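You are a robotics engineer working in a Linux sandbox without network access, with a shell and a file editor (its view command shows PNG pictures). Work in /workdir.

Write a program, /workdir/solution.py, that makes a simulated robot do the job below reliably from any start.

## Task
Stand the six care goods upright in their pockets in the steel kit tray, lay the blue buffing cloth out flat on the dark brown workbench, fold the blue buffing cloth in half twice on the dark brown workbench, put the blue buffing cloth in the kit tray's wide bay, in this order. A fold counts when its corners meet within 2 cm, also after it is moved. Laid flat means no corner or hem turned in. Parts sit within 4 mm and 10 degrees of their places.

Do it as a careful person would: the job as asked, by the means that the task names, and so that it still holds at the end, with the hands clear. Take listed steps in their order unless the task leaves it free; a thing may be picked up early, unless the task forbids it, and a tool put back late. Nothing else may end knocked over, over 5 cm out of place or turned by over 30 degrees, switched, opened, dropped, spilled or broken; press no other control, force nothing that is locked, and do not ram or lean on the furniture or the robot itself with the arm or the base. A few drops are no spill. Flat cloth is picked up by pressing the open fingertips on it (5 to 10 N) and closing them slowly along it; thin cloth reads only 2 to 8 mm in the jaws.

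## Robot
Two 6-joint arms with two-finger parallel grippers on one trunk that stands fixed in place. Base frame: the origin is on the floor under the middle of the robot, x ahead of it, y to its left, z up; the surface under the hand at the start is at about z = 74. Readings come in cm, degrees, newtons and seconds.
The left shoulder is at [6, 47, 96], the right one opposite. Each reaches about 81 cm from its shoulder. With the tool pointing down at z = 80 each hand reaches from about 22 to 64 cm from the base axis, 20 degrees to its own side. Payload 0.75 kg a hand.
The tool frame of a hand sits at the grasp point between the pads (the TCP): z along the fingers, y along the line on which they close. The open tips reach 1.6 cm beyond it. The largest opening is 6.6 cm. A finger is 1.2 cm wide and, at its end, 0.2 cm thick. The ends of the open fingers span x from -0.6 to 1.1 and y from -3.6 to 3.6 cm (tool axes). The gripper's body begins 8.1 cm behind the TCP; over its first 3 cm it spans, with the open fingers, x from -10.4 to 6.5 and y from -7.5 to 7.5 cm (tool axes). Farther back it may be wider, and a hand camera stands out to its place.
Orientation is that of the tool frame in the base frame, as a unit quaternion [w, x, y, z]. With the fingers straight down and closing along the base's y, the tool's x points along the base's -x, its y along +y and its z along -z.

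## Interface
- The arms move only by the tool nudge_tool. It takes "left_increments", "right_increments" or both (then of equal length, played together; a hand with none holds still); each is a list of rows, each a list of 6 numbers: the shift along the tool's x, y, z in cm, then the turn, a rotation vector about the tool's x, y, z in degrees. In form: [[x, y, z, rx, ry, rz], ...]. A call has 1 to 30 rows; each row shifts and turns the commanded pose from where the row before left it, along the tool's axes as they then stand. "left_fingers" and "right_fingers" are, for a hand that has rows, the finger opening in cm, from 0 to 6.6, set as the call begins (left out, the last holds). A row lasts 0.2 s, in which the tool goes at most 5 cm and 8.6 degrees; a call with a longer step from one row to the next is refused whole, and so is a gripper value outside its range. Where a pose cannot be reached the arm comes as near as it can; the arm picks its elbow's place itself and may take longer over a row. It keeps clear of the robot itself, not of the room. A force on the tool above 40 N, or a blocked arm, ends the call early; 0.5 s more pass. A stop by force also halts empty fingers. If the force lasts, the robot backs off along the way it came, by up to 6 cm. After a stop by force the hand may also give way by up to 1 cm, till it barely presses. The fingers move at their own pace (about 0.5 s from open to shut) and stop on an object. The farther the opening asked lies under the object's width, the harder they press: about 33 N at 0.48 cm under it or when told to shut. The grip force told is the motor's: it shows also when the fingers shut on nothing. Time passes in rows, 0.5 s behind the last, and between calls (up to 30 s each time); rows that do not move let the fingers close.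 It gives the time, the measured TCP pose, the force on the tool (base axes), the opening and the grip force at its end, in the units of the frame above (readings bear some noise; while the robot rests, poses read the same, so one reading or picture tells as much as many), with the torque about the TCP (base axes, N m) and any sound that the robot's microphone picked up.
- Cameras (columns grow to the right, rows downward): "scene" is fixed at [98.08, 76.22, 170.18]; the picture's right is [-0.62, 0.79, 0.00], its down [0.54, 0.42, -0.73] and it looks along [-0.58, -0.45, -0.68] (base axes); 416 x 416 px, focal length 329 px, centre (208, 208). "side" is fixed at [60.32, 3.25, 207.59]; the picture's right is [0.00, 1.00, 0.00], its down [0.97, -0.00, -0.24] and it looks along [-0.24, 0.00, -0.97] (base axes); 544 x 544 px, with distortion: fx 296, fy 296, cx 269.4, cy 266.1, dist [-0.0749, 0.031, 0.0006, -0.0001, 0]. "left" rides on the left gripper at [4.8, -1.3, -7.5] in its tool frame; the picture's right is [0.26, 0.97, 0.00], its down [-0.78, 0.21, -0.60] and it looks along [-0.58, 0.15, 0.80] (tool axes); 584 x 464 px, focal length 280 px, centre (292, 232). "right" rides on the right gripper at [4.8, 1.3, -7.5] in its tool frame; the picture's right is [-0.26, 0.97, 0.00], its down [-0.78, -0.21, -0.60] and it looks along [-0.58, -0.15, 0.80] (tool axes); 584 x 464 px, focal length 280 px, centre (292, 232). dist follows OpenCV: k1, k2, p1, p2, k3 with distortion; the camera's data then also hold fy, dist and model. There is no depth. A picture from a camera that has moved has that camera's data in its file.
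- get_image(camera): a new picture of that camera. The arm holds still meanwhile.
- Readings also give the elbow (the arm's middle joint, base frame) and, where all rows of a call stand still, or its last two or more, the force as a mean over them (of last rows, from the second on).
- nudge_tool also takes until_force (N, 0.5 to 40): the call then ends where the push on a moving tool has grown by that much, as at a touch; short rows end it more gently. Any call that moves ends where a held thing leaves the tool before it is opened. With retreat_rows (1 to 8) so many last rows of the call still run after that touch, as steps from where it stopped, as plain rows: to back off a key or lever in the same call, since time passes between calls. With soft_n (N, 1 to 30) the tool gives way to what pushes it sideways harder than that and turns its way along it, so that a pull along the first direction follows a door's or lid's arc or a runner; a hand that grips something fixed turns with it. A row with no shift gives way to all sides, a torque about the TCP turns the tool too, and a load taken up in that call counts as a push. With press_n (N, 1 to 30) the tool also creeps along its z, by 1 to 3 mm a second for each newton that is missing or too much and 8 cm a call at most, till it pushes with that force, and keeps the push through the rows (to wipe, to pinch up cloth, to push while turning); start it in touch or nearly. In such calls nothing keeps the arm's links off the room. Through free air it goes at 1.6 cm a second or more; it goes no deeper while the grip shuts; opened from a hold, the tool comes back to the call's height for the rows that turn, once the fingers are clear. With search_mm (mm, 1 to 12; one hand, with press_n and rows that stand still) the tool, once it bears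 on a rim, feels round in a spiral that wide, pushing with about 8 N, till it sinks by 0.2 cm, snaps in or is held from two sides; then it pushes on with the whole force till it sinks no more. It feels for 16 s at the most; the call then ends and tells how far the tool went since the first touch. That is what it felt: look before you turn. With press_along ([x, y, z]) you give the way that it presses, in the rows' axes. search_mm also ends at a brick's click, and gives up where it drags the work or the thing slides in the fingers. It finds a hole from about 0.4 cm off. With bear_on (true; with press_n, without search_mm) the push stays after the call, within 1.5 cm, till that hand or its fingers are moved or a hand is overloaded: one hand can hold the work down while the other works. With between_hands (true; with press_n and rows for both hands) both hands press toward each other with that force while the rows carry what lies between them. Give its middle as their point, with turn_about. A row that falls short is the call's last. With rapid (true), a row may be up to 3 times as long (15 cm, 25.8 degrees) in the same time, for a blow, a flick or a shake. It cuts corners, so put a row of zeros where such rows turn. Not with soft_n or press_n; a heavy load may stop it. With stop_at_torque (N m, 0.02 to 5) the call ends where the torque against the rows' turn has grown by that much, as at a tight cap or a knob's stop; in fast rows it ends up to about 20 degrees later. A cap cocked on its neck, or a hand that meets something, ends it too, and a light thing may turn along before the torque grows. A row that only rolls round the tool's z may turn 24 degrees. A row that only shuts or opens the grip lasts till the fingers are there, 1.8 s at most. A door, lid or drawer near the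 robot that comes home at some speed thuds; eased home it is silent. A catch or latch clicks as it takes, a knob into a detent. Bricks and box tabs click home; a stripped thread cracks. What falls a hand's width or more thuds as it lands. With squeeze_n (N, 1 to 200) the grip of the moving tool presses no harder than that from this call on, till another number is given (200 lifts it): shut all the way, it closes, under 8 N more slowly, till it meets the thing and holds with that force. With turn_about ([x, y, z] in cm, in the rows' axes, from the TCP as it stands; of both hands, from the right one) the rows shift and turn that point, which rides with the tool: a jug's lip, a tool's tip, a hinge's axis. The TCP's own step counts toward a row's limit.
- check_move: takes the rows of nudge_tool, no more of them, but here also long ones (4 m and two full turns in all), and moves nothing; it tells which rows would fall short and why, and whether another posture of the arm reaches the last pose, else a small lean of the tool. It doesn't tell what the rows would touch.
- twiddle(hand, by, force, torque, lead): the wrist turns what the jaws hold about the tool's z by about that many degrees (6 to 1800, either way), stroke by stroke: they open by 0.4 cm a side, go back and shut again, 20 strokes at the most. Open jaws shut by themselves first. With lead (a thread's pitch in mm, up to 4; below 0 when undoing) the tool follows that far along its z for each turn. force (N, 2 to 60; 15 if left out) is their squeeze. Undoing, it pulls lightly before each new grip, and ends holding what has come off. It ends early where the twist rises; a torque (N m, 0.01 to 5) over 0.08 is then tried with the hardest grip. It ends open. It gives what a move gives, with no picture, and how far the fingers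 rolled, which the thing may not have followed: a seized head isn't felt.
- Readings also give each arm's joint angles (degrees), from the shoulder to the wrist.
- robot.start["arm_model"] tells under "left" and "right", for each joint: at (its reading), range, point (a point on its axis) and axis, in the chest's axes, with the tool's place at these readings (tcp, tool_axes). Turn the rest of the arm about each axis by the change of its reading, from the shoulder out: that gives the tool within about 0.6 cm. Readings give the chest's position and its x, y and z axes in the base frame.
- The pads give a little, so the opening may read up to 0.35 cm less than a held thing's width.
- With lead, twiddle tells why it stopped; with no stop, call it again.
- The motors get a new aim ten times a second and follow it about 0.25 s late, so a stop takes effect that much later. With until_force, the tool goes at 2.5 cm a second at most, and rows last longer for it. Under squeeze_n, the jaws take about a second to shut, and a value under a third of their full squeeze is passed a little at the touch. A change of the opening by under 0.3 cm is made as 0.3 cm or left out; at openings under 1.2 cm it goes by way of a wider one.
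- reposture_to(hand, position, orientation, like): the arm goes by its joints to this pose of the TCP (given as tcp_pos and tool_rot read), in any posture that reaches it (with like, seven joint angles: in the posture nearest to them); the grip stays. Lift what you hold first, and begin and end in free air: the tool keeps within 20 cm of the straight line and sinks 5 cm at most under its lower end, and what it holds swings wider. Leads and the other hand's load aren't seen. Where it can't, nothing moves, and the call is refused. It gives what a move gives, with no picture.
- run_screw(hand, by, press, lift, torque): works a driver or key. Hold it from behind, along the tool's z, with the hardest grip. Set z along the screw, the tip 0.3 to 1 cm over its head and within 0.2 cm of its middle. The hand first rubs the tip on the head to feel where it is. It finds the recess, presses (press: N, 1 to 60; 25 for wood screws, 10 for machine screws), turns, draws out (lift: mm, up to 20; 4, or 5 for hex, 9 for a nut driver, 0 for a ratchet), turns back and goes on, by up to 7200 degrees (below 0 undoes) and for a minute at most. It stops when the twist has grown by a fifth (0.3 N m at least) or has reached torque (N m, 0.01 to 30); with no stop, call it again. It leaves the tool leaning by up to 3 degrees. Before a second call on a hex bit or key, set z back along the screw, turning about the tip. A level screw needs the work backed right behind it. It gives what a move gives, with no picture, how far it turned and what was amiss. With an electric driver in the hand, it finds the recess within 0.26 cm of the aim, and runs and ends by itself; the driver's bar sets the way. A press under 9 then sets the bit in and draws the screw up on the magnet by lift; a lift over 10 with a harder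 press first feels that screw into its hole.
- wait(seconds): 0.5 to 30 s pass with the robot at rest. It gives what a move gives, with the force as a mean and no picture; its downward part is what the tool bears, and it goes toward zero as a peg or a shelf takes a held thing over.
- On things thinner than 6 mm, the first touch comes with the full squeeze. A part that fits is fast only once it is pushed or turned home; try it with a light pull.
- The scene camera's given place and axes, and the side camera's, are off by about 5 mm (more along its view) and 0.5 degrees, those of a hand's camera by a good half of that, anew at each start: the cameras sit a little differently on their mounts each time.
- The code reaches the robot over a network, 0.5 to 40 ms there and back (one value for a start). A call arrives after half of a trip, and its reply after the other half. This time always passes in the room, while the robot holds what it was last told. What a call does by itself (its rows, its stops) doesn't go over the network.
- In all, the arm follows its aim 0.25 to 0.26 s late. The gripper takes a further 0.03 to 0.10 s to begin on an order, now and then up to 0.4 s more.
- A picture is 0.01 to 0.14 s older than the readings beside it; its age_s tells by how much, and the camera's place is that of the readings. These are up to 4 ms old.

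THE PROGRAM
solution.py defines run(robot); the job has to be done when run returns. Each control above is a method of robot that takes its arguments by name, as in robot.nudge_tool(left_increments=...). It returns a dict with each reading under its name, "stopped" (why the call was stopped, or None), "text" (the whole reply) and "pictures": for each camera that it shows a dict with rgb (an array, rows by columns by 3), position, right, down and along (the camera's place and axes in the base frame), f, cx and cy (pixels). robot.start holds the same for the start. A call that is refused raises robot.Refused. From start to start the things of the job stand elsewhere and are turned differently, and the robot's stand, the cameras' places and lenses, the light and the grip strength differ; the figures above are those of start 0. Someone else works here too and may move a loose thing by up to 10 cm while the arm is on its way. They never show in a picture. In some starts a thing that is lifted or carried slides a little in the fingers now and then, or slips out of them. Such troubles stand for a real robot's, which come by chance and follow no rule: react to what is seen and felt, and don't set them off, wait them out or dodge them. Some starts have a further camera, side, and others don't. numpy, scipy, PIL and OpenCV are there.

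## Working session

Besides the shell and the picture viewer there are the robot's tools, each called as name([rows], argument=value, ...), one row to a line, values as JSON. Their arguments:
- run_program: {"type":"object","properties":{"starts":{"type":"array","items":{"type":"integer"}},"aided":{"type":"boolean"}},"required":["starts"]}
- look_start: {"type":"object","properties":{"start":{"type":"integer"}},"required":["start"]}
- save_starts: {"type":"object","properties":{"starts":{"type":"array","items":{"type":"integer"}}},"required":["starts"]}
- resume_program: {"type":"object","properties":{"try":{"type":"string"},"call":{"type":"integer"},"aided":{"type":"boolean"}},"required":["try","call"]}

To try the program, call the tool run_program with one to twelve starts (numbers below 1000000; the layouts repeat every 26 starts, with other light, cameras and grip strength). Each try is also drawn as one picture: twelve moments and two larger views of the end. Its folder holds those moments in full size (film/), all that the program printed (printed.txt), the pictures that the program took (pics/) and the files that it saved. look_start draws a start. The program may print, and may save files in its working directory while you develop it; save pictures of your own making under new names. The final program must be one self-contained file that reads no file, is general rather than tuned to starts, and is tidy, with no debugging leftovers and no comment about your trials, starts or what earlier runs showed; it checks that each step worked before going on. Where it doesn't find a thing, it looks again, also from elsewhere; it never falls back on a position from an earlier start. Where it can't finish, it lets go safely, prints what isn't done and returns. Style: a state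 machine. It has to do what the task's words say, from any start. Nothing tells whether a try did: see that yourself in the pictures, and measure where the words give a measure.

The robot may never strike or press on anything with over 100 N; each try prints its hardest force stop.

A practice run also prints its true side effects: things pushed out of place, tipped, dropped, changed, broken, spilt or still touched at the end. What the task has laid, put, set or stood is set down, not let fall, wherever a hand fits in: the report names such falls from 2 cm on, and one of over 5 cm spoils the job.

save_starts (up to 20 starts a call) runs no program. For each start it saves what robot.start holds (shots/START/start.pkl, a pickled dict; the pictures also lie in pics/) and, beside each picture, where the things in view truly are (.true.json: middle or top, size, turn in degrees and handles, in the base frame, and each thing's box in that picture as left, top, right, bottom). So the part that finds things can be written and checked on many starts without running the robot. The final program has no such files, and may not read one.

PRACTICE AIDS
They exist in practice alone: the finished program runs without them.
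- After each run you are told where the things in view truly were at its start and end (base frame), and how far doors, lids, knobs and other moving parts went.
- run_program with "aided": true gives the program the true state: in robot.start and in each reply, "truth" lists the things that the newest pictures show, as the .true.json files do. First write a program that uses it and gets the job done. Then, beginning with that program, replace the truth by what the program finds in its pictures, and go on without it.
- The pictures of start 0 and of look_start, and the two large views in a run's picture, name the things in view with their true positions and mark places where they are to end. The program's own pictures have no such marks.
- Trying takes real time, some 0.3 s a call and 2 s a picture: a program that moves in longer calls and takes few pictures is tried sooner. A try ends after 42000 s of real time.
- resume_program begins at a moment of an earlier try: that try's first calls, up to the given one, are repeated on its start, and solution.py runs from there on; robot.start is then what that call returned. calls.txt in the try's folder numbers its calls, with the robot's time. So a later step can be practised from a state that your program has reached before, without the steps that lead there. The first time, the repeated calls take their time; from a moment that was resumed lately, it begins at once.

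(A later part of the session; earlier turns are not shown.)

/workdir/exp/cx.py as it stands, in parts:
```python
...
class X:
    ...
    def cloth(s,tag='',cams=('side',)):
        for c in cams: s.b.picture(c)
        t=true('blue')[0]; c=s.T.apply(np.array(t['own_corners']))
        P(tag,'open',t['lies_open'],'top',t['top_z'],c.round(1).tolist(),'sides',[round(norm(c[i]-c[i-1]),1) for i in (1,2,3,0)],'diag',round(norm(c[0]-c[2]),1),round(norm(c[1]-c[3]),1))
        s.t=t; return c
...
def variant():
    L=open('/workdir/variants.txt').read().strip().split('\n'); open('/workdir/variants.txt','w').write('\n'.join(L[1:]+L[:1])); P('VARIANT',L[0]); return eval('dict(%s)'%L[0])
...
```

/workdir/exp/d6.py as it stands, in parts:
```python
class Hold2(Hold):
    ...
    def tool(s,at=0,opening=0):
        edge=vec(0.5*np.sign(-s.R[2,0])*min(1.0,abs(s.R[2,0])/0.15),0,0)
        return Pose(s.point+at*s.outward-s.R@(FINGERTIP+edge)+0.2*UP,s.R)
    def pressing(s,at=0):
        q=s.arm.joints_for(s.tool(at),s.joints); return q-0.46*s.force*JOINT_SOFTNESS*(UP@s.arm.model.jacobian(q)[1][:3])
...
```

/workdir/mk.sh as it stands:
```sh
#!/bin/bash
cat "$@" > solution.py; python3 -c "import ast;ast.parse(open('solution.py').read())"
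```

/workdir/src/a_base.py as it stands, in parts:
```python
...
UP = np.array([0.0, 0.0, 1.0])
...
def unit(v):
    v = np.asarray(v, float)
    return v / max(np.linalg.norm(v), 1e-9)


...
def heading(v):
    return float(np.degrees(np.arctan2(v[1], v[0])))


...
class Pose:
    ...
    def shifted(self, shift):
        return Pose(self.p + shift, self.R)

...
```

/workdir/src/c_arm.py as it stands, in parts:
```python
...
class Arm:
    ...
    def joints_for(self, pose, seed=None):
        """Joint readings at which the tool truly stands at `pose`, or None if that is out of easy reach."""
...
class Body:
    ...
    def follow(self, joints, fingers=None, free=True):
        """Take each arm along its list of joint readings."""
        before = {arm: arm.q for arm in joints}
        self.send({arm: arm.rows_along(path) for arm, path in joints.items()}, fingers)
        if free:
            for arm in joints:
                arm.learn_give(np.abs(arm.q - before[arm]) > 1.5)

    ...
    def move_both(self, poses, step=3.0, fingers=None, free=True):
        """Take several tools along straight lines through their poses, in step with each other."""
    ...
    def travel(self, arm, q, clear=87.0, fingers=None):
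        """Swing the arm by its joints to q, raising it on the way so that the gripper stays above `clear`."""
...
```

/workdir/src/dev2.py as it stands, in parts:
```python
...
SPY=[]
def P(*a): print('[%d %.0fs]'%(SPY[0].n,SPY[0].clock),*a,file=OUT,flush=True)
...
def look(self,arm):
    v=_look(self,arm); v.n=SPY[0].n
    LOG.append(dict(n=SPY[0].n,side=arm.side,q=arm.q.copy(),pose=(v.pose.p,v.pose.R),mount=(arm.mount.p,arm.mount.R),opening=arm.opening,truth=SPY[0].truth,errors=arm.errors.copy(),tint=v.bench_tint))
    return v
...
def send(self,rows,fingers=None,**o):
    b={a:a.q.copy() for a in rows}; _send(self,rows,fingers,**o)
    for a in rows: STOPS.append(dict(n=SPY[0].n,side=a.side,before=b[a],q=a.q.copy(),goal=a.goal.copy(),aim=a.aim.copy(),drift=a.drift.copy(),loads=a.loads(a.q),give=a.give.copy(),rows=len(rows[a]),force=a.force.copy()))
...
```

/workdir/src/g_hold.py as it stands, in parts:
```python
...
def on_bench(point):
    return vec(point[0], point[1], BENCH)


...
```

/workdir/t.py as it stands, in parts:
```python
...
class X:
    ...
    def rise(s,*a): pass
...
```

View /workdir/v/a.jpg

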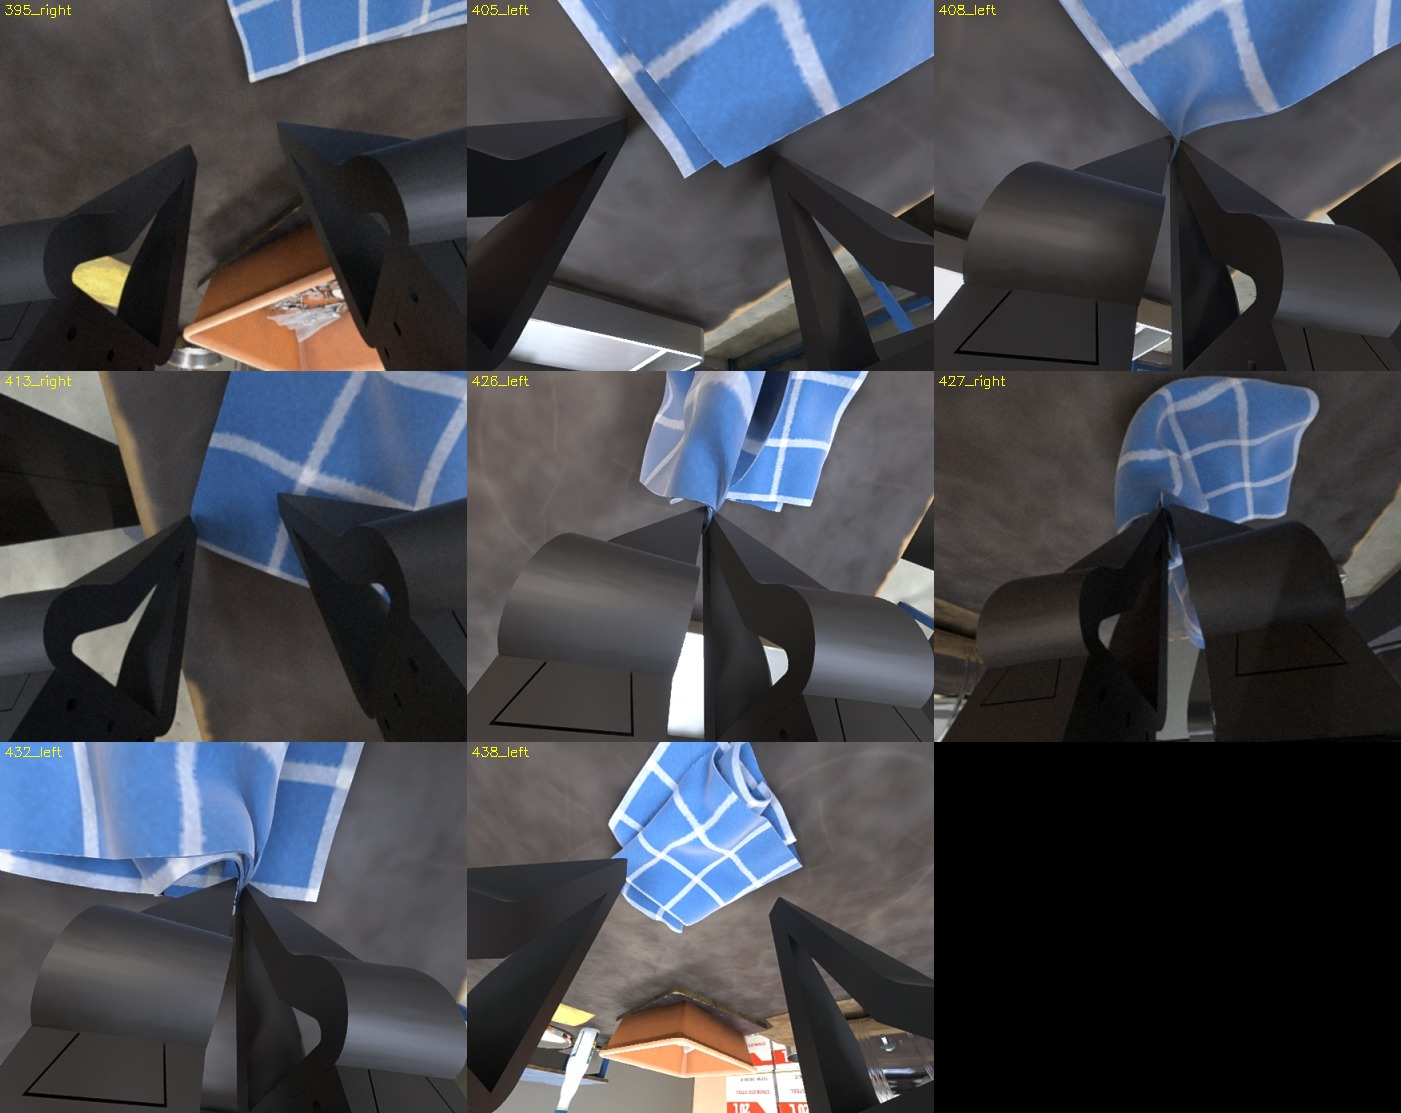

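```bash
cd /workdir && ls runs/051_start1/pics | tail -20; cat z.py
```

```text
421_side.json
421_side.png
422_scene.json
422_scene.png
424_side.json
424_side.png
425_scene.json
425_scene.png
426_left.json
426_left.png
427_right.json
427_right.png
431_side.json
431_side.png
432_left.json
432_left.png
435_side.json
435_side.png
438_left.json
438_left.png
import sys,cv2,glob,numpy as np,os
# z.py cols x0 x1 y0 y1 scale files
cols,x0,x1,y0,y1=map(int,sys.argv[1:6]); k=float(sys.argv[6]); ims=[]
for f in sys.argv[7:]:
    im=cv2.imread(f)[y0:y1,x0:x1]; im=cv2.resize((255*(im/255.)**0.8).astype(np.uint8),None,fx=k,fy=k,interpolation=cv2.INTER_CUBIC)
    cv2.putText(im,f.split('/')[1][:3]+' '+os.path.basename(f)[:-4],(4,14),0,0.5,(0,255,255),1); ims.append(im)
while len(ims)%cols: ims.append(ims[0]*0)
cv2.imwrite('v/a.jpg',np.vstack([np.hstack(ims[i:i+cols]) for i in range(0,len(ims),cols)]),[1,90])
```

```bash
cd /workdir && d=runs/051_start1/pics; python3 z.py 2 100 300 130 330 3.2 $d/422_scene.png $d/425_scene.png; cp v/a.jpg v/b.jpg;  python3 z.py 4 190 330 190 330 3.2 $d/421_side.png $d/424_side.png $d/431_side.png $d/435_side.png
```

```text
(no output)
```

View /workdir/v/b.jpg

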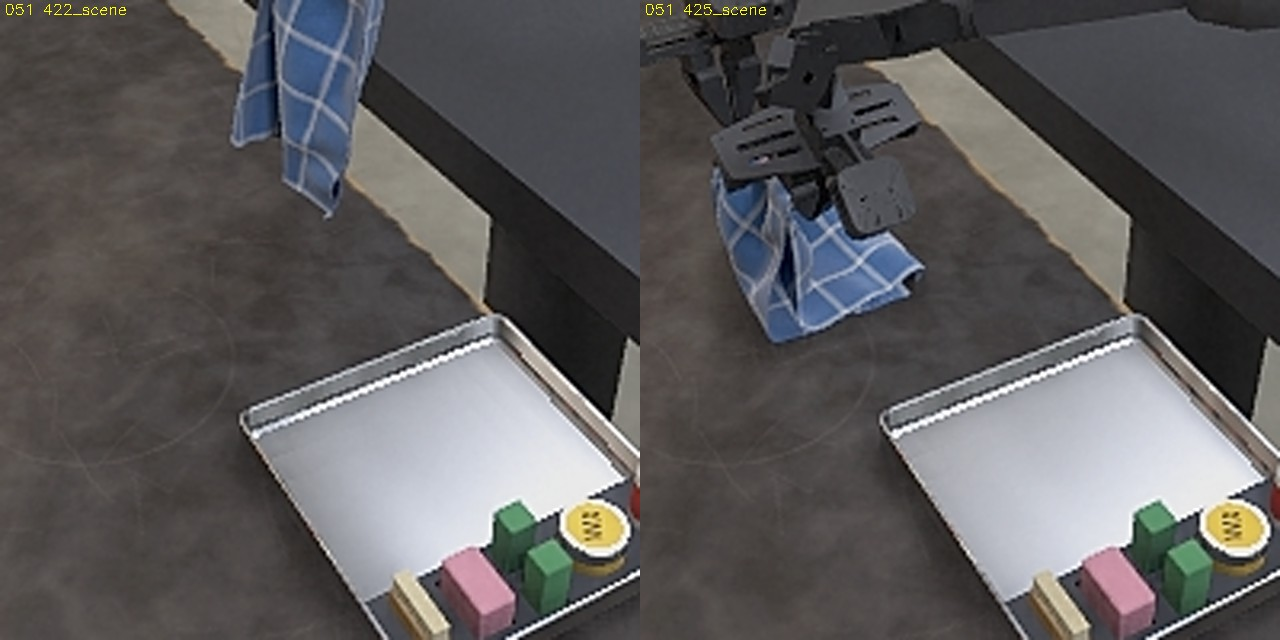

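View /workdir/v/a.jpg

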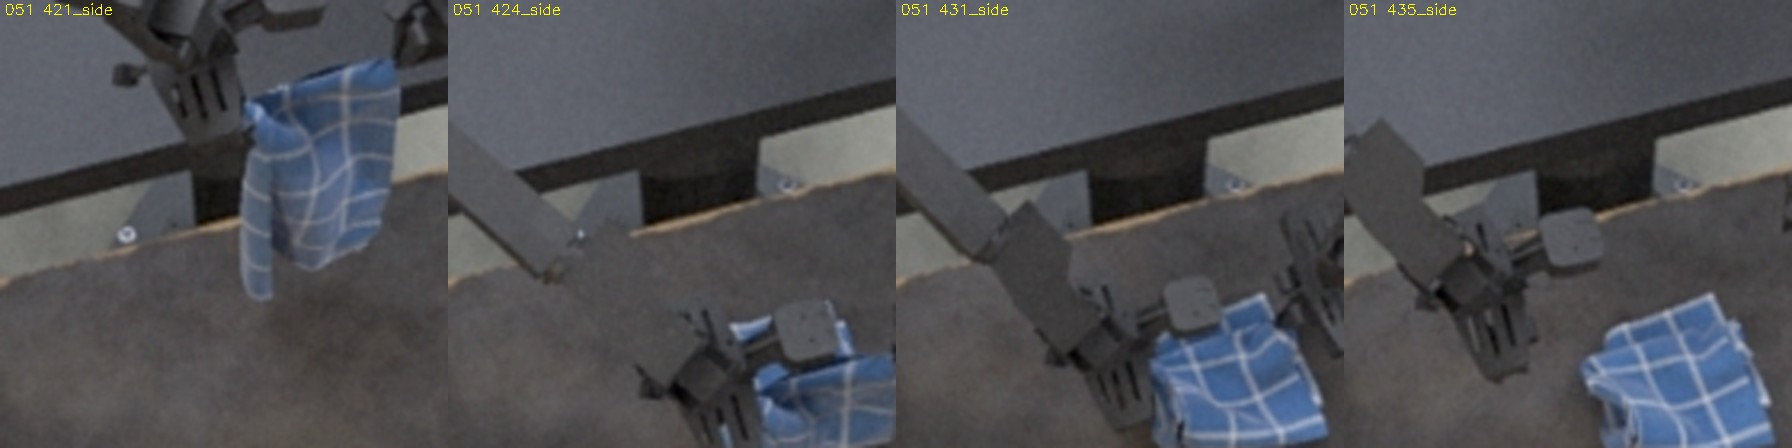

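```bash
cd /workdir
for r in 027 028 037 038; do for d in runs/${r}_start*; do echo == $d; grep -h -E 'VARIANT|TRIAL|lifted' $d/out.txt | cut -c1-170 | head -30; done; done; cat exp/c5.py
```

```text
== runs/027_start1
[355 462s] TRIAL 2 4 8 fast 1.5s 0.22/33 lifted 0.22/33
[364 473s] TRIAL 2 6.5 8 fast 2.6s 0.85/33 lifted 0.34/33
[378 488s] TRIAL 2 4 18 fast slip lifted 0.00/26
[390 500s] TRIAL 2 4 8 slow 2.1s 0.43/33 lifted 0.42/33
[399 510s] TRIAL 2 6.5 8 slow 2.1s 0.27/28 lifted 0.27/28
== runs/028_start1
[348 449s] VARIANT t=[(3.0,1.0,8,1),(2.2,1.0,8,1),(3.0,1.0,8,0),(4.0,1.0,8,1),(3.0,1.0,14,1)]
[357 459s] TRIAL 3.0 1.0 8 1 R 0.20/33 [82.4 74.8] L 0.22/34 [84.3 74.7]
[369 469s] TRIAL 2.2 1.0 8 1 R 0.00/24 [74.1 74.6] L 0.17/34 [82.2 74.7]
[381 480s] TRIAL 3.0 1.0 8 0 R 0.20/33 [82.3 74.9] L 0.17/34 [82.  74.6]
[392 491s] TRIAL 4.0 1.0 8 1 R 0.25/33 [82. 75.] L 0.38/31 [81.1 82.2]
[407 504s] TRIAL 3.0 1.0 14 1 R 0.21/33 [83.4 74.6] L 0.18/33 [83.6 74.9]
== runs/037_start1
[351 476s] VARIANT t=[(1.8,3.7,6,15,.6),(1.8,3.7,6,25,.6),(1.8,3.7,6,40,.6),(1.8,2.7,6,15,.6),(1.8,2.7,6,25,.6),(1.8,2.7,6,40,.6),(1.8,3.7,4,15,.6),(1.8,3.7,4,25,.6),(1.8
[362 492s] TRIAL 1.8 3.7 6 15 0.6 lean 15.0 bottom out 0.7 [(2.0, 0.7, 0.2)] 0.2 8.3
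[377 506s] TRIAL 1.8 3.7 6 25 0.6 lean 8.0 bottom out 0.5 [(2.8, 0.4, 0.2)] 0.18 32.8
[392 520s] TRIAL 1.8 3.7 6 40 0.6 lean 2.0 bottom out 0.2 [(3.4, 0.9, 0.17)] 0.17 33.4
[405 533s] TRIAL 1.8 2.7 6 15 0.6 lean 12.0 bottom out 0.1 [(1.5, 0.4, 0.18)] 0.18 33.0
[419 547s] TRIAL 1.8 2.7 6 25 0.6 lean 7.0 bottom out 0.2 [(0.1, 0.6, 0.18)] 0.17 32.6
[431 559s] TRIAL 1.8 2.7 6 40 0.6 lean 4.0 bottom out 0.1 [(0.2, 0.6, 0.18)] 0.18 32.3
[445 574s] TRIAL 1.8 3.7 4 15 0.6 lean 13.0 bottom out 0.1 [(2.4, 0.3, 0.2)] 0.2 7.2
[458 587s] TRIAL 1.8 3.7 4 25 0.6 lean 10.0 bottom out -0.1 [(3.0, 0.4, 0.2)] 0.2 33.2
[471 600s] TRIAL 1.8 3.7 9 10 0.6 lean 9.0 bottom out -0.3 [(1.6, 0.5, 0.41)] 0.29 7.2
[486 616s] TRIAL 1.8 4.5 6 20 0.6 lean 14.0 bottom out -0.1 [(3.1, 0.2, 0.15)] 0.15 32.9
[501 630s] TRIAL 1.8 3.7 6 15 0.6 lean 11.0 bottom out -0.3 [(0.3, 0.1, 0.27)] 0.27 9.1
[516 644s] TRIAL 1.8 3.7 6 25 0.6 lean 7.0 bottom out -0.3 [(0.3, 0.7, 0.22)] 0.22 32.6
== runs/038_start1
[351 476s] VARIANT t=[dict(look=1),dict(look=1,roll=12,F=5),dict(roll=3),dict(roll=7,depth=1.2),dict(roll=12,depth=1.2,o=4.5),dict(roll=20,F=4),dict(roll=7,F=4),dict(roll
[370 502s] TRIAL {'look': 1} 0.5 lean 17.0 out 0.7 [(0.8, -0.15, 2), (0.8, -0.15, 0), (0.8, -0.15, 0), (0.8, -0.15, 0), ('shut', 2.3, -2.7, 0.29, 9.8), (0.28, 9.2)] 0.27 
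[391 526s] TRIAL {'look': 1, 'roll': 12, 'F': 5} 0.5 lean 11.0 out 0.3 [(1.3, -0.1, 1), (1.2, -0.1, 0), (1.1, -0.12, 0), (1.0, -0.13, 0), ('shut', 4.0, -2.7, 0.0, 13.8), 
[406 547s] TRIAL {'roll': 3} 0.5 lean 10.0 out 0.3 [(1.0, -0.04, 2), (1.0, -0.02, 2), (0.9, 0.01, 1), (0.9, 0.01, 1), ('shut', 2.2, -2.6, 0.0, 0.8), (0.0, 0.6)] 0.0 0.4
[420 564s] TRIAL {'roll': 7, 'depth': 1.2} 0.5 lean 16.0 out 0.3 [(1.6, -0.18, 4), (1.2, -0.12, 2), (1.2, -0.12, 2), (1.2, -0.12, 1), ('shut', 2.3, -2.6, 0.0, 6.6), (0.0,
[432 578s] TRIAL {'roll': 12, 'depth': 1.2, 'o': 4.5} 0.5 lean 12.0 out 0.3 [(1.8, -0.17, 4), (2.3, -0.18, 3), ('shut', 2.7, -2.7, 0.48, 6.4), (0.46, 5.5)] 0.24 33.3
[444 593s] TRIAL {'roll': 20, 'F': 4} 0.5 lean 6.0 out 0.1 [(3.2, -0.09, 3), ('shut', 2.3, 1.0, 0.85, 4.5), (0.85, 5.4)] 0.83 4.1
BASE='/workdir/runs/014_start1/ck_277.pkl'; CALL=345
def experiment(job):
    x=X(job); L,R=x.L,x.R; b=x.b
    for i,(di,do,F,roll) in enumerate(variant()['t']):
        c=x.cloth('strip'); A,B=(c[0]+c[1])/2,(c[2]+c[3])/2; v=unit((B-A)*vec(1,1,0)); u=np.cross(v,UP); o=di+do
        E={R:vec(*(A+4.5*v+do*u)[:2],BENCH),L:vec(*(B-4.0*v+do*u)[:2],BENCH)}
        Rs={a:turn(roll*np.cross(-u,UP))@x.pinch_pose(a,E[a],heading(u),0,True)[0].R for a in E}
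        def at(a,p,op):
            side=np.sign(Rs[a][:,1]@u); return Pose(p-Rs[a]@vec(0.35,side*(op/2+0.15),TIP),Rs[a])
        poses={a:at(a,E[a],o) for a in E}
        press(x,poses,o,F); sink={a:a.tool_at(a.goal).p-poses[a].p for a in E}
        steps=[s for s in (o-1.0,o-2.0,o-3.0,o-4.0) if s>1.2]+[0.0]
        try:
            for s in steps:
                j={a:a.line([at(a,E[a]-(o-s)*u,s).shifted(sink[a])],1,1 if s else 2) for a in E}
                b.send({a:a.rows_along(p) for a,p in j.items()},s)
        except Slip as e: P('slip')
        state_of(x,E,'closing')
        held={a:at(a,E[a]-o*u,0) for a in E}
        try: b.move_both({a:[held[a].shifted(8*UP-3*u)] for a in E},1.2,free=False)
        except Slip as e: P('slip')
        c=x.cloth('up'); P('TRIAL',di,do,F,roll,'R %.2f/%.0f'%(R.opening,R.grip),c[[0,1],2],'L %.2f/%.0f'%(L.opening,L.grip),c[[3,2],2]); b.look(L); b.look(R)
        b.move_both({a:[held[a].shifted(1.5*UP+0.5*u)] for a in E},1.5,free=False); b.send({a:[[0.0]*6] for a in E},2.5); b.move_both({a:[held[a].shifted(6*UP+2*u)] for a in E},2.5,free=False)
    x.cloth('strip'); b.look(L); b.look(R)
```

```bash
cd /workdir && tail -4 runs/026_start1/out.txt | cut -c1-220; grep -h strip runs/028_start1/out.txt | head -1 | cut -c1-200; sed -n 150,367p src/c_arm.py
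```

```text
[365 477s] open open 0.28 top 77.0 [[44.3, -10.0, 74.1], [30.0, -16.8, 74.9], [42.5, -3.4, 74.4], [43.4, -8.4, 74.4]] sides [15.9, 18.3, 5.1, 1.9] diag 6.8 15.8
[367 480s] folded open 0.29 top 77.0 [[44.3, -10.0, 74.1], [29.9, -16.8, 74.9], [42.4, -3.4, 74.4], [43.4, -8.4, 74.5]] sides [15.9, 18.3, 5.1, 1.9] diag 6.9 15.9
[367 480s] RESULT2 worst 18.3
[369 482s] real 236.90960001945496
[349 449s] strip open 0.51 top 75.6 [[46.6, -23.5, 74.1], [46.0, -23.6, 74.1], [43.5, 15.9, 74.6], [44.1, 15.7, 74.5]] sides [0.6, 39.6, 0.6, 39.3] diag 39.5 39.3
    def row_to(self, aim):
        """The row that takes the command to the joint aim."""
        pose = self.model.forward(aim)
        step = self.command.inverse() @ pose
        self.command, self.aim = pose, aim
        return [float(v) for v in (*step.p, *turn_of(step.R))]

    def rows_along(self, joints):
        rows = []
        for q in joints:
            self.drift = np.clip(self.drift + (q - self.goal) / 0.15, -1, 1)
            self.goal = q
            rows.append(self.row_to(self.aim_for(q, self.drift)))
        return rows

    def line(self, poses, step, count=None, seed=None):
        """Joints along straight lines from the present goal through the poses, or None."""
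        q = self.goal if seed is None else seed
        here, joints = self.tool_at(q), []
        for pose in poses:
            pieces = count or self.pieces(here, pose, step)
            for share in np.arange(1, pieces + 1) / pieces:
                q, before = self.joints_for(here.toward(pose, share), q), q
                if q is None or np.abs(q - before).max() > 40:
                    return None
                joints.append(q)
            here = pose
        return joints

    @staticmethod
    def pieces(here, there, step):
        twist = here.twist_to(there)
        return max(1, int(np.ceil(max(norm(twist[:3]) / step, norm(twist[3:]) / min(7.0, 3.5 * step)))))

    def sweep(self, q, seed=None):
        """Joints along a straight line in joint space, in steps that a row allows."""
        start = self.goal if seed is None else seed
        probes = [self.model.forward(start + (q - start) * share) for share in np.linspace(0, 1, 7)]
        count = 6 * max(norm(a.twist_to(b)[:3]) / 3.8 for a, b in zip(probes, probes[1:]))
        count = int(np.ceil(max(count, 6 * max(norm(a.twist_to(b)[3:]) / 7 for a, b in zip(probes, probes[1:])), 1)))
        return [start + (q - start) * share for share in np.arange(1, count + 1) / count]


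class Body:
    """The robot: moves of one or both arms, grips and pictures."""

    def __init__(self, robot):
        self.robot = robot
        self.left, self.right = Arm("left", robot.start), Arm("right", robot.start)
        self.arms = (self.left, self.right)
        self.fixed_cameras = [name for name in ("side", "scene") if name in robot.start["pictures"]]
        self.bench_tints = {}

    def other(self, arm):
        return self.right if arm is self.left else self.left

    def note(self, reply):
        for arm in self.arms:
            arm.note(reply)

    def synchronise(self, arm, lift=0.0):
        """Make the command a known pose again, close to where the arm stands."""
        for rise in (lift, lift + 1.5, lift + 4.0):
            q = arm.model.inverse(arm.read.shifted(rise * UP), arm.q)
            if q is None:
                continue
            aim = arm.aim_for(q, np.zeros(6))
            pose = arm.model.forward(aim)
            like = np.insert(aim, 2, 0.0).tolist()
            try:
                self.note(self.robot.reposture_to(hand=arm.side, position=pose.p.tolist(),
                                                  orientation=to_quaternion(pose.R), like=like))
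            except self.robot.Refused:
                continue
            arm.command, arm.aim, arm.goal, arm.drift = pose, aim, q, np.zeros(6)
            return
        arm.goal, arm.drift = arm.q.copy(), np.zeros(6)
        arm.aim = arm.aim_for(arm.q, arm.drift)
        arm.command = arm.model.forward(arm.aim)

    def send(self, rows, fingers=None, **options):
        """Play rows, given for each arm, together; raises Slip if a call ends early."""
        length = max(len(own) for own in rows.values())
        for first in range(0, length, 30):
            call = dict(options)
            for arm, own in rows.items():
                call[arm.side + "_increments"] = (own + [[0.0] * 6] * (length - len(own)))[first:first + 30]
                if fingers is not None:
                    call[arm.side + "_fingers"] = float(fingers)
            try:
                reply = self.robot.nudge_tool(**call)
                self.note(reply)
                stopped = reply["stopped"] or next((key for key in reply if "out of reach" in key), None)
            except self.robot.Refused as refusal:
                stopped = str(refusal)
            if stopped:
                for arm in rows:
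                    self.synchronise(arm, 0.5)
                raise Slip(stopped)

    def follow(self, joints, fingers=None, free=True):
        """Take each arm along its list of joint readings."""
        before = {arm: arm.q for arm in joints}
        self.send({arm: arm.rows_along(path) for arm, path in joints.items()}, fingers)
        if free:
            for arm in joints:
                arm.learn_give(np.abs(arm.q - before[arm]) > 1.5)

    def move(self, arm, poses, step=3.0, fingers=None, free=True):
        """Take the tool along straight lines through the poses."""
        joints = arm.line(poses, step)
        if joints is None:
            raise Trouble("the %s hand cannot go there" % arm.side)
        self.follow({arm: joints}, fingers, free)

    def move_both(self, poses, step=3.0, fingers=None, free=True):
        """Take several tools along straight lines through their poses, in step with each other."""
        joints = {arm: [arm.goal] for arm in poses}
        for stage in zip(*poses.values()):
            count = max(arm.pieces(arm.tool_at(joints[arm][-1]), pose, step) for arm, pose in zip(poses, stage))
            for arm, pose in zip(poses, stage):
                part = arm.line([pose], step, count, joints[arm][-1])
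                if part is None:
                    raise Trouble("the %s hand cannot go there" % arm.side)
                joints[arm] += part
        self.follow({arm: path[1:] for arm, path in joints.items()}, fingers, free)

    def travel(self, arm, q, clear=87.0, fingers=None):
        """Swing the arm by its joints to q, raising it on the way so that the gripper stays above `clear`."""
        lowest = lambda joints: arm.tool_at(joints).apply(GRIPPER)[:, 2].min()
        clear = min(clear, lowest(arm.goal) - 0.3, lowest(q) - 0.3)
        for raised in (0, 6, 12, 18, 26, 36):
            middle = (arm.goal + q) / 2 - vec(0, raised, 0, 0, 0, 0)
            path = arm.sweep(middle) + arm.sweep(q, middle) if raised else arm.sweep(q)
            if min(lowest(joints) for joints in path) >= clear:
                break
        self.follow({arm: path}, fingers)

    def park(self, arm):
        """Take the hand up and out to its own side."""
        pose = Pose(vec(24, 66 * arm.sign, 106), pointing_down(45 * arm.sign))
        if norm(arm.tool.p - pose.p) > 5:
            self.rise(arm)
            self.travel(arm, arm.joints_for(pose, np.zeros(6)))

    def rise(self, arm, clear=85.0):
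        """Lift the hand straight up until the whole gripper is above `clear`."""
        tool = arm.tool_at(arm.goal)
        lacking = clear - tool.apply(GRIPPER)[:, 2].min()
        if lacking > 0.5:
            joints = arm.line([tool.shifted(lacking * UP)], 2.5) or arm.sweep(arm.goal - vec(0, lacking * 1.2, 0, 0, 0, 0))
            self.follow({arm: joints}, free=False)

    def settle(self, arms, tolerance, tries=4):
        """Work against friction until each tool is within `tolerance` of its goal."""
        for _ in range(tries):
            rows = {}
            for arm in arms:
                miss = arm.goal - arm.q
                if norm(arm.tool.apply([0, 0, 3]) - arm.tool_at(arm.goal).apply([0, 0, 3])) > tolerance:
                    turned = (np.abs(miss) > 0.12) & (miss * arm.drift < 0)
                    wanted = np.where(turned, np.sign(miss), arm.drift)
                    aim = arm.aim + np.clip(miss, -3, 3) * 0.9 + 0.6 * arm.give[:, 1] * (wanted - arm.drift)
                    arm.drift = wanted
                    rows[arm] = [arm.row_to(aim)]
            if not rows:
                return
            self.send(rows)

    def fingers(self, arms, opening, **options):
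        """Open or shut the fingers, with the joints eased first so that the jolt does not move them on."""
        for arm in arms:
            arm.drift = np.zeros(6)
        self.send({arm: [arm.row_to(arm.aim_for(arm.goal, arm.drift))] for arm in arms})
        self.send({arm: [[0.0] * 6] for arm in arms}, opening, **options)

    def wait(self, seconds):
        self.note(self.robot.wait(seconds=seconds))

    def picture(self, camera):
        view = View(self.robot.get_image(camera=camera)["pictures"][camera])
        tints = self.bench_tints.setdefault(camera, [])
        if len(tints) < 12:
            tints += [tint for tint in [view.measure_bench()] if tint is not None]
        if tints:
            view.bench_tint = np.median(tints, axis=0)
        return view

    def look(self, arm):
        """A picture from a hand's camera at its calibrated pose, with the fingers masked."""
        view = self.picture(arm.side)
        view.q = arm.q.copy()
        view.pose = arm.camera_at(arm.q)[0]
        tool = arm.tool
        for side in (-1, 1):
            view.hide(tool.apply(finger_points(side, arm.opening)), 18 if arm.mount is arm.given_mount else 6)
        return view


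def fit_mount(arm, views):
    """The camera's true place on the gripper, from the open fingers' outline in several pictures."""
    view = copy.copy(views[0])
    brightest = np.percentile([v.shade for v in views], 80, axis=0).astype(np.float32)
    points, tangents, outward = finger_edges(OPEN)
    fault = np.zeros(6)
    for reach in (24, 14, 8, 4, 3):
        view.pose = arm.given_mount.moved(fault)
        pixels, normals = view.normals(points, tangents, outward)
        steps, values = profiles(brightest, pixels, normals, reach + 1)
        offsets, found = peaks(steps[1:-1], values[:, 2:] - values[:, :-2], 0.05, 0.4, np.diff(np.exp(values))[:, 1:])
        edges = pixels + offsets[:, None] * normals

        def misses(x):
            seen = view.pixels(arm.given_mount.moved(x).local(points))
            return ((seen - edges) * normals).sum(1)[found] / (reach / 4)

        fault = robust_fit(misses, fault, spread(0.3, 0.3, 0.4, 0.3, 0.3, 0.3))[0]
    return arm.given_mount.moved(fault)
```

```bash
cd /workdir && cat > exp/d7.py <<'E'
np.set_printoptions(legacy='1.25')
BASE='/workdir/runs/014_start1/ck_277.pkl'; CALL=345
def pinch_trial(b,hs,mode):
    arms=[h.arm for h in hs]; o=hs[0].spread; still={a:[[0.0]*6] for a in arms}
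    b.move_both({h.arm:[h.tool().shifted(3*UP),h.tool().shifted(1.0*UP)] for h in hs},2.5,fingers=o)
    b.follow({h.arm:list(np.linspace(h.arm.goal,h.pressing(),5)[1:])  for h in hs},free=False)
    F=[round(a.force[2]) for a in arms]; t0=SPY[0].clock
    try:
        if mode=='fast': b.send(still,0.0,squeeze_n=200)
        if mode=='slow': b.send(still,0.0,squeeze_n=60)
        if mode=='soft': b.send(still,0.0,squeeze_n=7); b.send(still,0.0,squeeze_n=200)
        if mode=='step':
            for s in list(np.arange(o-0.8,1.3,-0.8))+[0.0]: b.send(still,s,squeeze_n=200)
        if mode=='pump':
            for s in (o-2,o,o-2,0.0): b.send(still,s,squeeze_n=200)
        shut=[a.opening for a in arms]; t=SPY[0].clock-t0
        b.move_both({h.arm:[h.tool().shifted(3*UP)] for h in hs},1.0,fingers=0.0,free=False)
        P('TRIAL',o,hs[0].force,mode,'F',F,'%.1fs'%t,'shut',shut,'lifted',[a.opening for a in arms],[round(a.grip) for a in arms])
    except Slip as e: P('TRIAL',o,hs[0].force,mode,'slip',[a.opening for a in arms])
    if LOOK:
        for a in arms: b.look(a)
    try: b.move_both({h.arm:[h.tool().shifted(0.3*UP)] for h in hs},1.5,free=False)
    except Slip: pass
    b.send(still,o,squeeze_n=200); b.move_both({h.arm:[h.tool().shifted(3*UP)] for h in hs},2.5,free=False)
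LOOK=True
def experiment(job):
    x=X(job); L,R=x.L,x.R; b=x.b; k=variant()
    c=x.cloth('strip'); A,B=on_bench((c[0]+c[1])/2),on_bench((c[2]+c[3])/2); v=unit(B-A); u=np.cross(v,UP)
    for i,((o,F,mode),(along,inset)) in enumerate(zip(k['t'],((6,4),(6,9),(13.5,4),(13.5,9)))):
        hs=[Hold2(L,B-along*v-inset*u,heading(u),None,0,o,F),Hold2(R,A+along*v-inset*u,heading(u),None,0,o,F)]
        if i==0:
            for h in hs: b.rise(h.arm,80); b.travel(h.arm,h.arm.joints_for(h.tool().shifted(5*UP),h.joints),79,o)
        pinch_trial(b,hs,mode)
E
cat > variants.txt <<'E'
t=[(6.6,8,'slow'),(6.6,16,'slow'),(6.6,4,'slow'),(6.6,8,'soft')]
t=[(6.6,8,'step'),(6.6,16,'step'),(4.5,8,'pump'),(4.5,16,'slow')]
t=[(4.5,24,'step'),(4.5,8,'soft'),(6.6,24,'slow'),(6.6,12,'pump')]
E
./mk.sh src/[a-h]_*.py src/dev2.py exp/cx.py exp/d3.py exp/d6.py exp/d7.py
```

```text
(no output)
```

resume_program(try="026_start1", call=345, aided=true)

```text
start 1: the program ran to its end; ended at 504 s after 43 calls; force stops 0; side effects: none; picture: runs/052_start1/film.png
truly, at the start (base frame, cm): steel kit tray middle [37.1, 32.0, 75.4], turned -91.0 degrees; polish bottle middle [59.5, 35.2, 78.4], turned -171.0 degrees; wax jar middle [62.9, 8.6, 76.0], turned -174.0 degrees; buffing bar middle [72.6, 32.4, 77.1], turned -46.0 degrees; buffing bar middle [60.2, 19.6, 77.1], turned 83.0 degrees; scouring block middle [75.7, 38.5, 76.3], turned 22.0 degrees; hand brush middle [60.2, 27.6, 76.5], turned -128.0 degrees; blue buffing cloth middle [47.2, -7.3, 76.7], its own corners [[48.4, -13.6, 74.2], [57.3, -13.3, 74.1], [50.3, -12.5, 79.3], [38.9, 1.7, 74.1]], 17% lying open; dark brown workbench top [60.0, -30.5, 74.0], turned -90.0 degrees; kit tray's wide bay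 top [37.0, 28.5, 74.4], turned -91.0 degrees
truly, at the end (base frame, cm): steel kit tray middle [37.2, 31.9, 75.4], turned -92.0 degrees; polish bottle middle [28.0, 41.8, 78.8], turned -169.0 degrees; wax jar middle [33.4, 41.6, 76.4], turned -125.0 degrees; buffing bar middle [38.8, 43.3, 77.5], turned -92.0 degrees; buffing bar middle [38.7, 39.5, 77.5], turned 89.0 degrees; scouring block middle [42.9, 41.4, 76.7], turned 88.0 degrees; hand brush middle [47.3, 41.2, 76.9], turned -92.0 degrees; blue buffing cloth middle [39.4, -6.0, 74.5], its own corners [[49.2, -21.1, 74.1], [47.7, -22.8, 74.6], [44.1, 12.1, 74.5], [43.7, 12.7, 74.6]], 45% lying open; dark brown workbench top [60.0, -30.5, 74.0], turned -90.0 degrees; kit tray's wide bay top [37.1, 28.4, 74.4], turned -92.0 degrees; washer middle [70.8, -34.7, 76.0], turned -90.0 degrees; sleeve nut middle [72.8, -32.5, 76.3], turned 36.0 degrees; sleeve nut middle [74.6, -31.7, 76.4], turned -83.0 degrees; washer middle [73.0, -36.3, 76.8], turned -90.0 degrees; sleeve nut middle [76.8, -30.6, 76.3], turned -16.0 degrees; wide washer middle [75.7, -33.0, 76.0], turned 131.0 degrees
```

resume_program(try="026_start1", call=345, aided=true)

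```text
start 1: the program ran to its end; ended at 507 s after 59 calls; force stops 1, the hardest at 45 N; side effects: none; picture: runs/053_start1/film.png
truly, at the start (base frame, cm): steel kit tray middle [37.1, 32.0, 75.4], turned -91.0 degrees; polish bottle middle [59.5, 35.2, 78.4], turned -171.0 degrees; wax jar middle [62.9, 8.6, 76.0], turned -174.0 degrees; buffing bar middle [72.6, 32.4, 77.1], turned -46.0 degrees; buffing bar middle [60.2, 19.6, 77.1], turned 83.0 degrees; scouring block middle [75.7, 38.5, 76.3], turned 22.0 degrees; hand brush middle [60.2, 27.6, 76.5], turned -128.0 degrees; blue buffing cloth middle [47.2, -7.3, 76.7], its own corners [[48.4, -13.6, 74.2], [57.3, -13.3, 74.1], [50.3, -12.5, 79.3], [38.9, 1.7, 74.1]], 17% lying open; dark brown workbench top [60.0, -30.5, 74.0], turned -90.0 degrees; kit tray's wide bay top [37.0, 28.5, 74.4], turned -91.0 degrees
truly, at the end (base frame, cm): steel kit tray middle [37.2, 31.9, 75.4], turned -92.0 degrees; polish bottle middle [28.0, 41.8, 78.8], turned -169.0 degrees; wax jar middle [33.4, 41.6, 76.4], turned -125.0 degrees; buffing bar middle [38.8, 43.3, 77.5], turned -92.0 degrees; buffing bar middle [38.7, 39.5, 77.5], turned 89.0 degrees; scouring block middle [42.9, 41.4, 76.7], turned 88.0 degrees; hand brush middle [47.3, 41.2, 76.9], turned -92.0 degrees; blue buffing cloth middle [38.2, -1.5, 74.5], its own corners [[46.5, -17.9, 74.1], [45.4, -19.1, 74.3], [39.4, 16.9, 74.7], [41.6, 14.2, 74.3]], 42% lying open; dark brown workbench top [60.0, -30.5, 74.0], turned -90.0 degrees; kit tray's wide bay top [37.1, 28.4, 74.4], turned -92.0 degrees; washer middle [70.8, -34.7, 76.0], turned -90.0 degrees; sleeve nut middle [72.8, -32.5, 76.3], turned 36.0 degrees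; sleeve nut middle [74.6, -31.7, 76.4], turned -83.0 degrees; washer middle [73.0, -36.3, 76.8], turned -90.0 degrees; sleeve nut middle [76.8, -30.6, 76.3], turned -16.0 degrees; wide washer middle [75.7, -33.0, 76.0], turned 131.0 degrees
```

resume_program(try="026_start1", call=345, aided=true)

```text
start 1: the program ran to its end; ended at 501 s after 50 calls; force stops 0; side effects: none; picture: runs/054_start1/film.png
truly, at the start (base frame, cm): steel kit tray middle [37.1, 32.0, 75.4], turned -91.0 degrees; polish bottle middle [59.5, 35.2, 78.4], turned -171.0 degrees; wax jar middle [62.9, 8.6, 76.0], turned -174.0 degrees; buffing bar middle [72.6, 32.4, 77.1], turned -46.0 degrees; buffing bar middle [60.2, 19.6, 77.1], turned 83.0 degrees; scouring block middle [75.7, 38.5, 76.3], turned 22.0 degrees; hand brush middle [60.2, 27.6, 76.5], turned -128.0 degrees; blue buffing cloth middle [47.2, -7.3, 76.7], its own corners [[48.4, -13.6, 74.2], [57.3, -13.3, 74.1], [50.3, -12.5, 79.3], [38.9, 1.7, 74.1]], 17% lying open; dark brown workbench top [60.0, -30.5, 74.0], turned -90.0 degrees; kit tray's wide bay top [37.0, 28.5, 74.4], turned -91.0 degrees
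truly, at the end (base frame, cm): steel kit tray middle [37.2, 31.9, 75.4], turned -92.0 degrees; polish bottle middle [28.0, 41.8, 78.8], turned -169.0 degrees; wax jar middle [33.4, 41.6, 76.4], turned -125.0 degrees; buffing bar middle [38.8, 43.3, 77.5], turned -92.0 degrees; buffing bar middle [38.7, 39.5, 77.5], turned 89.0 degrees; scouring block middle [42.9, 41.4, 76.7], turned 88.0 degrees; hand brush middle [47.3, 41.2, 76.9], turned -92.0 degrees; blue buffing cloth middle [39.3, -3.0, 74.4], its own corners [[48.4, -18.9, 74.1], [47.5, -20.4, 74.4], [44.1, 14.9, 74.8], [45.1, 13.7, 74.4]], 45% lying open; dark brown workbench top [60.0, -30.5, 74.0], turned -90.0 degrees; kit tray's wide bay top [37.1, 28.4, 74.4], turned -92.0 degrees; washer middle [70.8, -34.7, 76.0], turned -90.0 degrees; sleeve nut middle [72.8, -32.5, 76.3], turned 36.0 degrees; sleeve nut middle [74.6, -31.7, 76.4], turned -83.0 degrees; washer middle [73.0, -36.3, 76.8], turned -90.0 degrees; sleeve nut middle [76.8, -30.6, 76.3], turned -16.0 degrees; wide washer middle [75.7, -33.0, 76.0], turned 131.0 degrees
```

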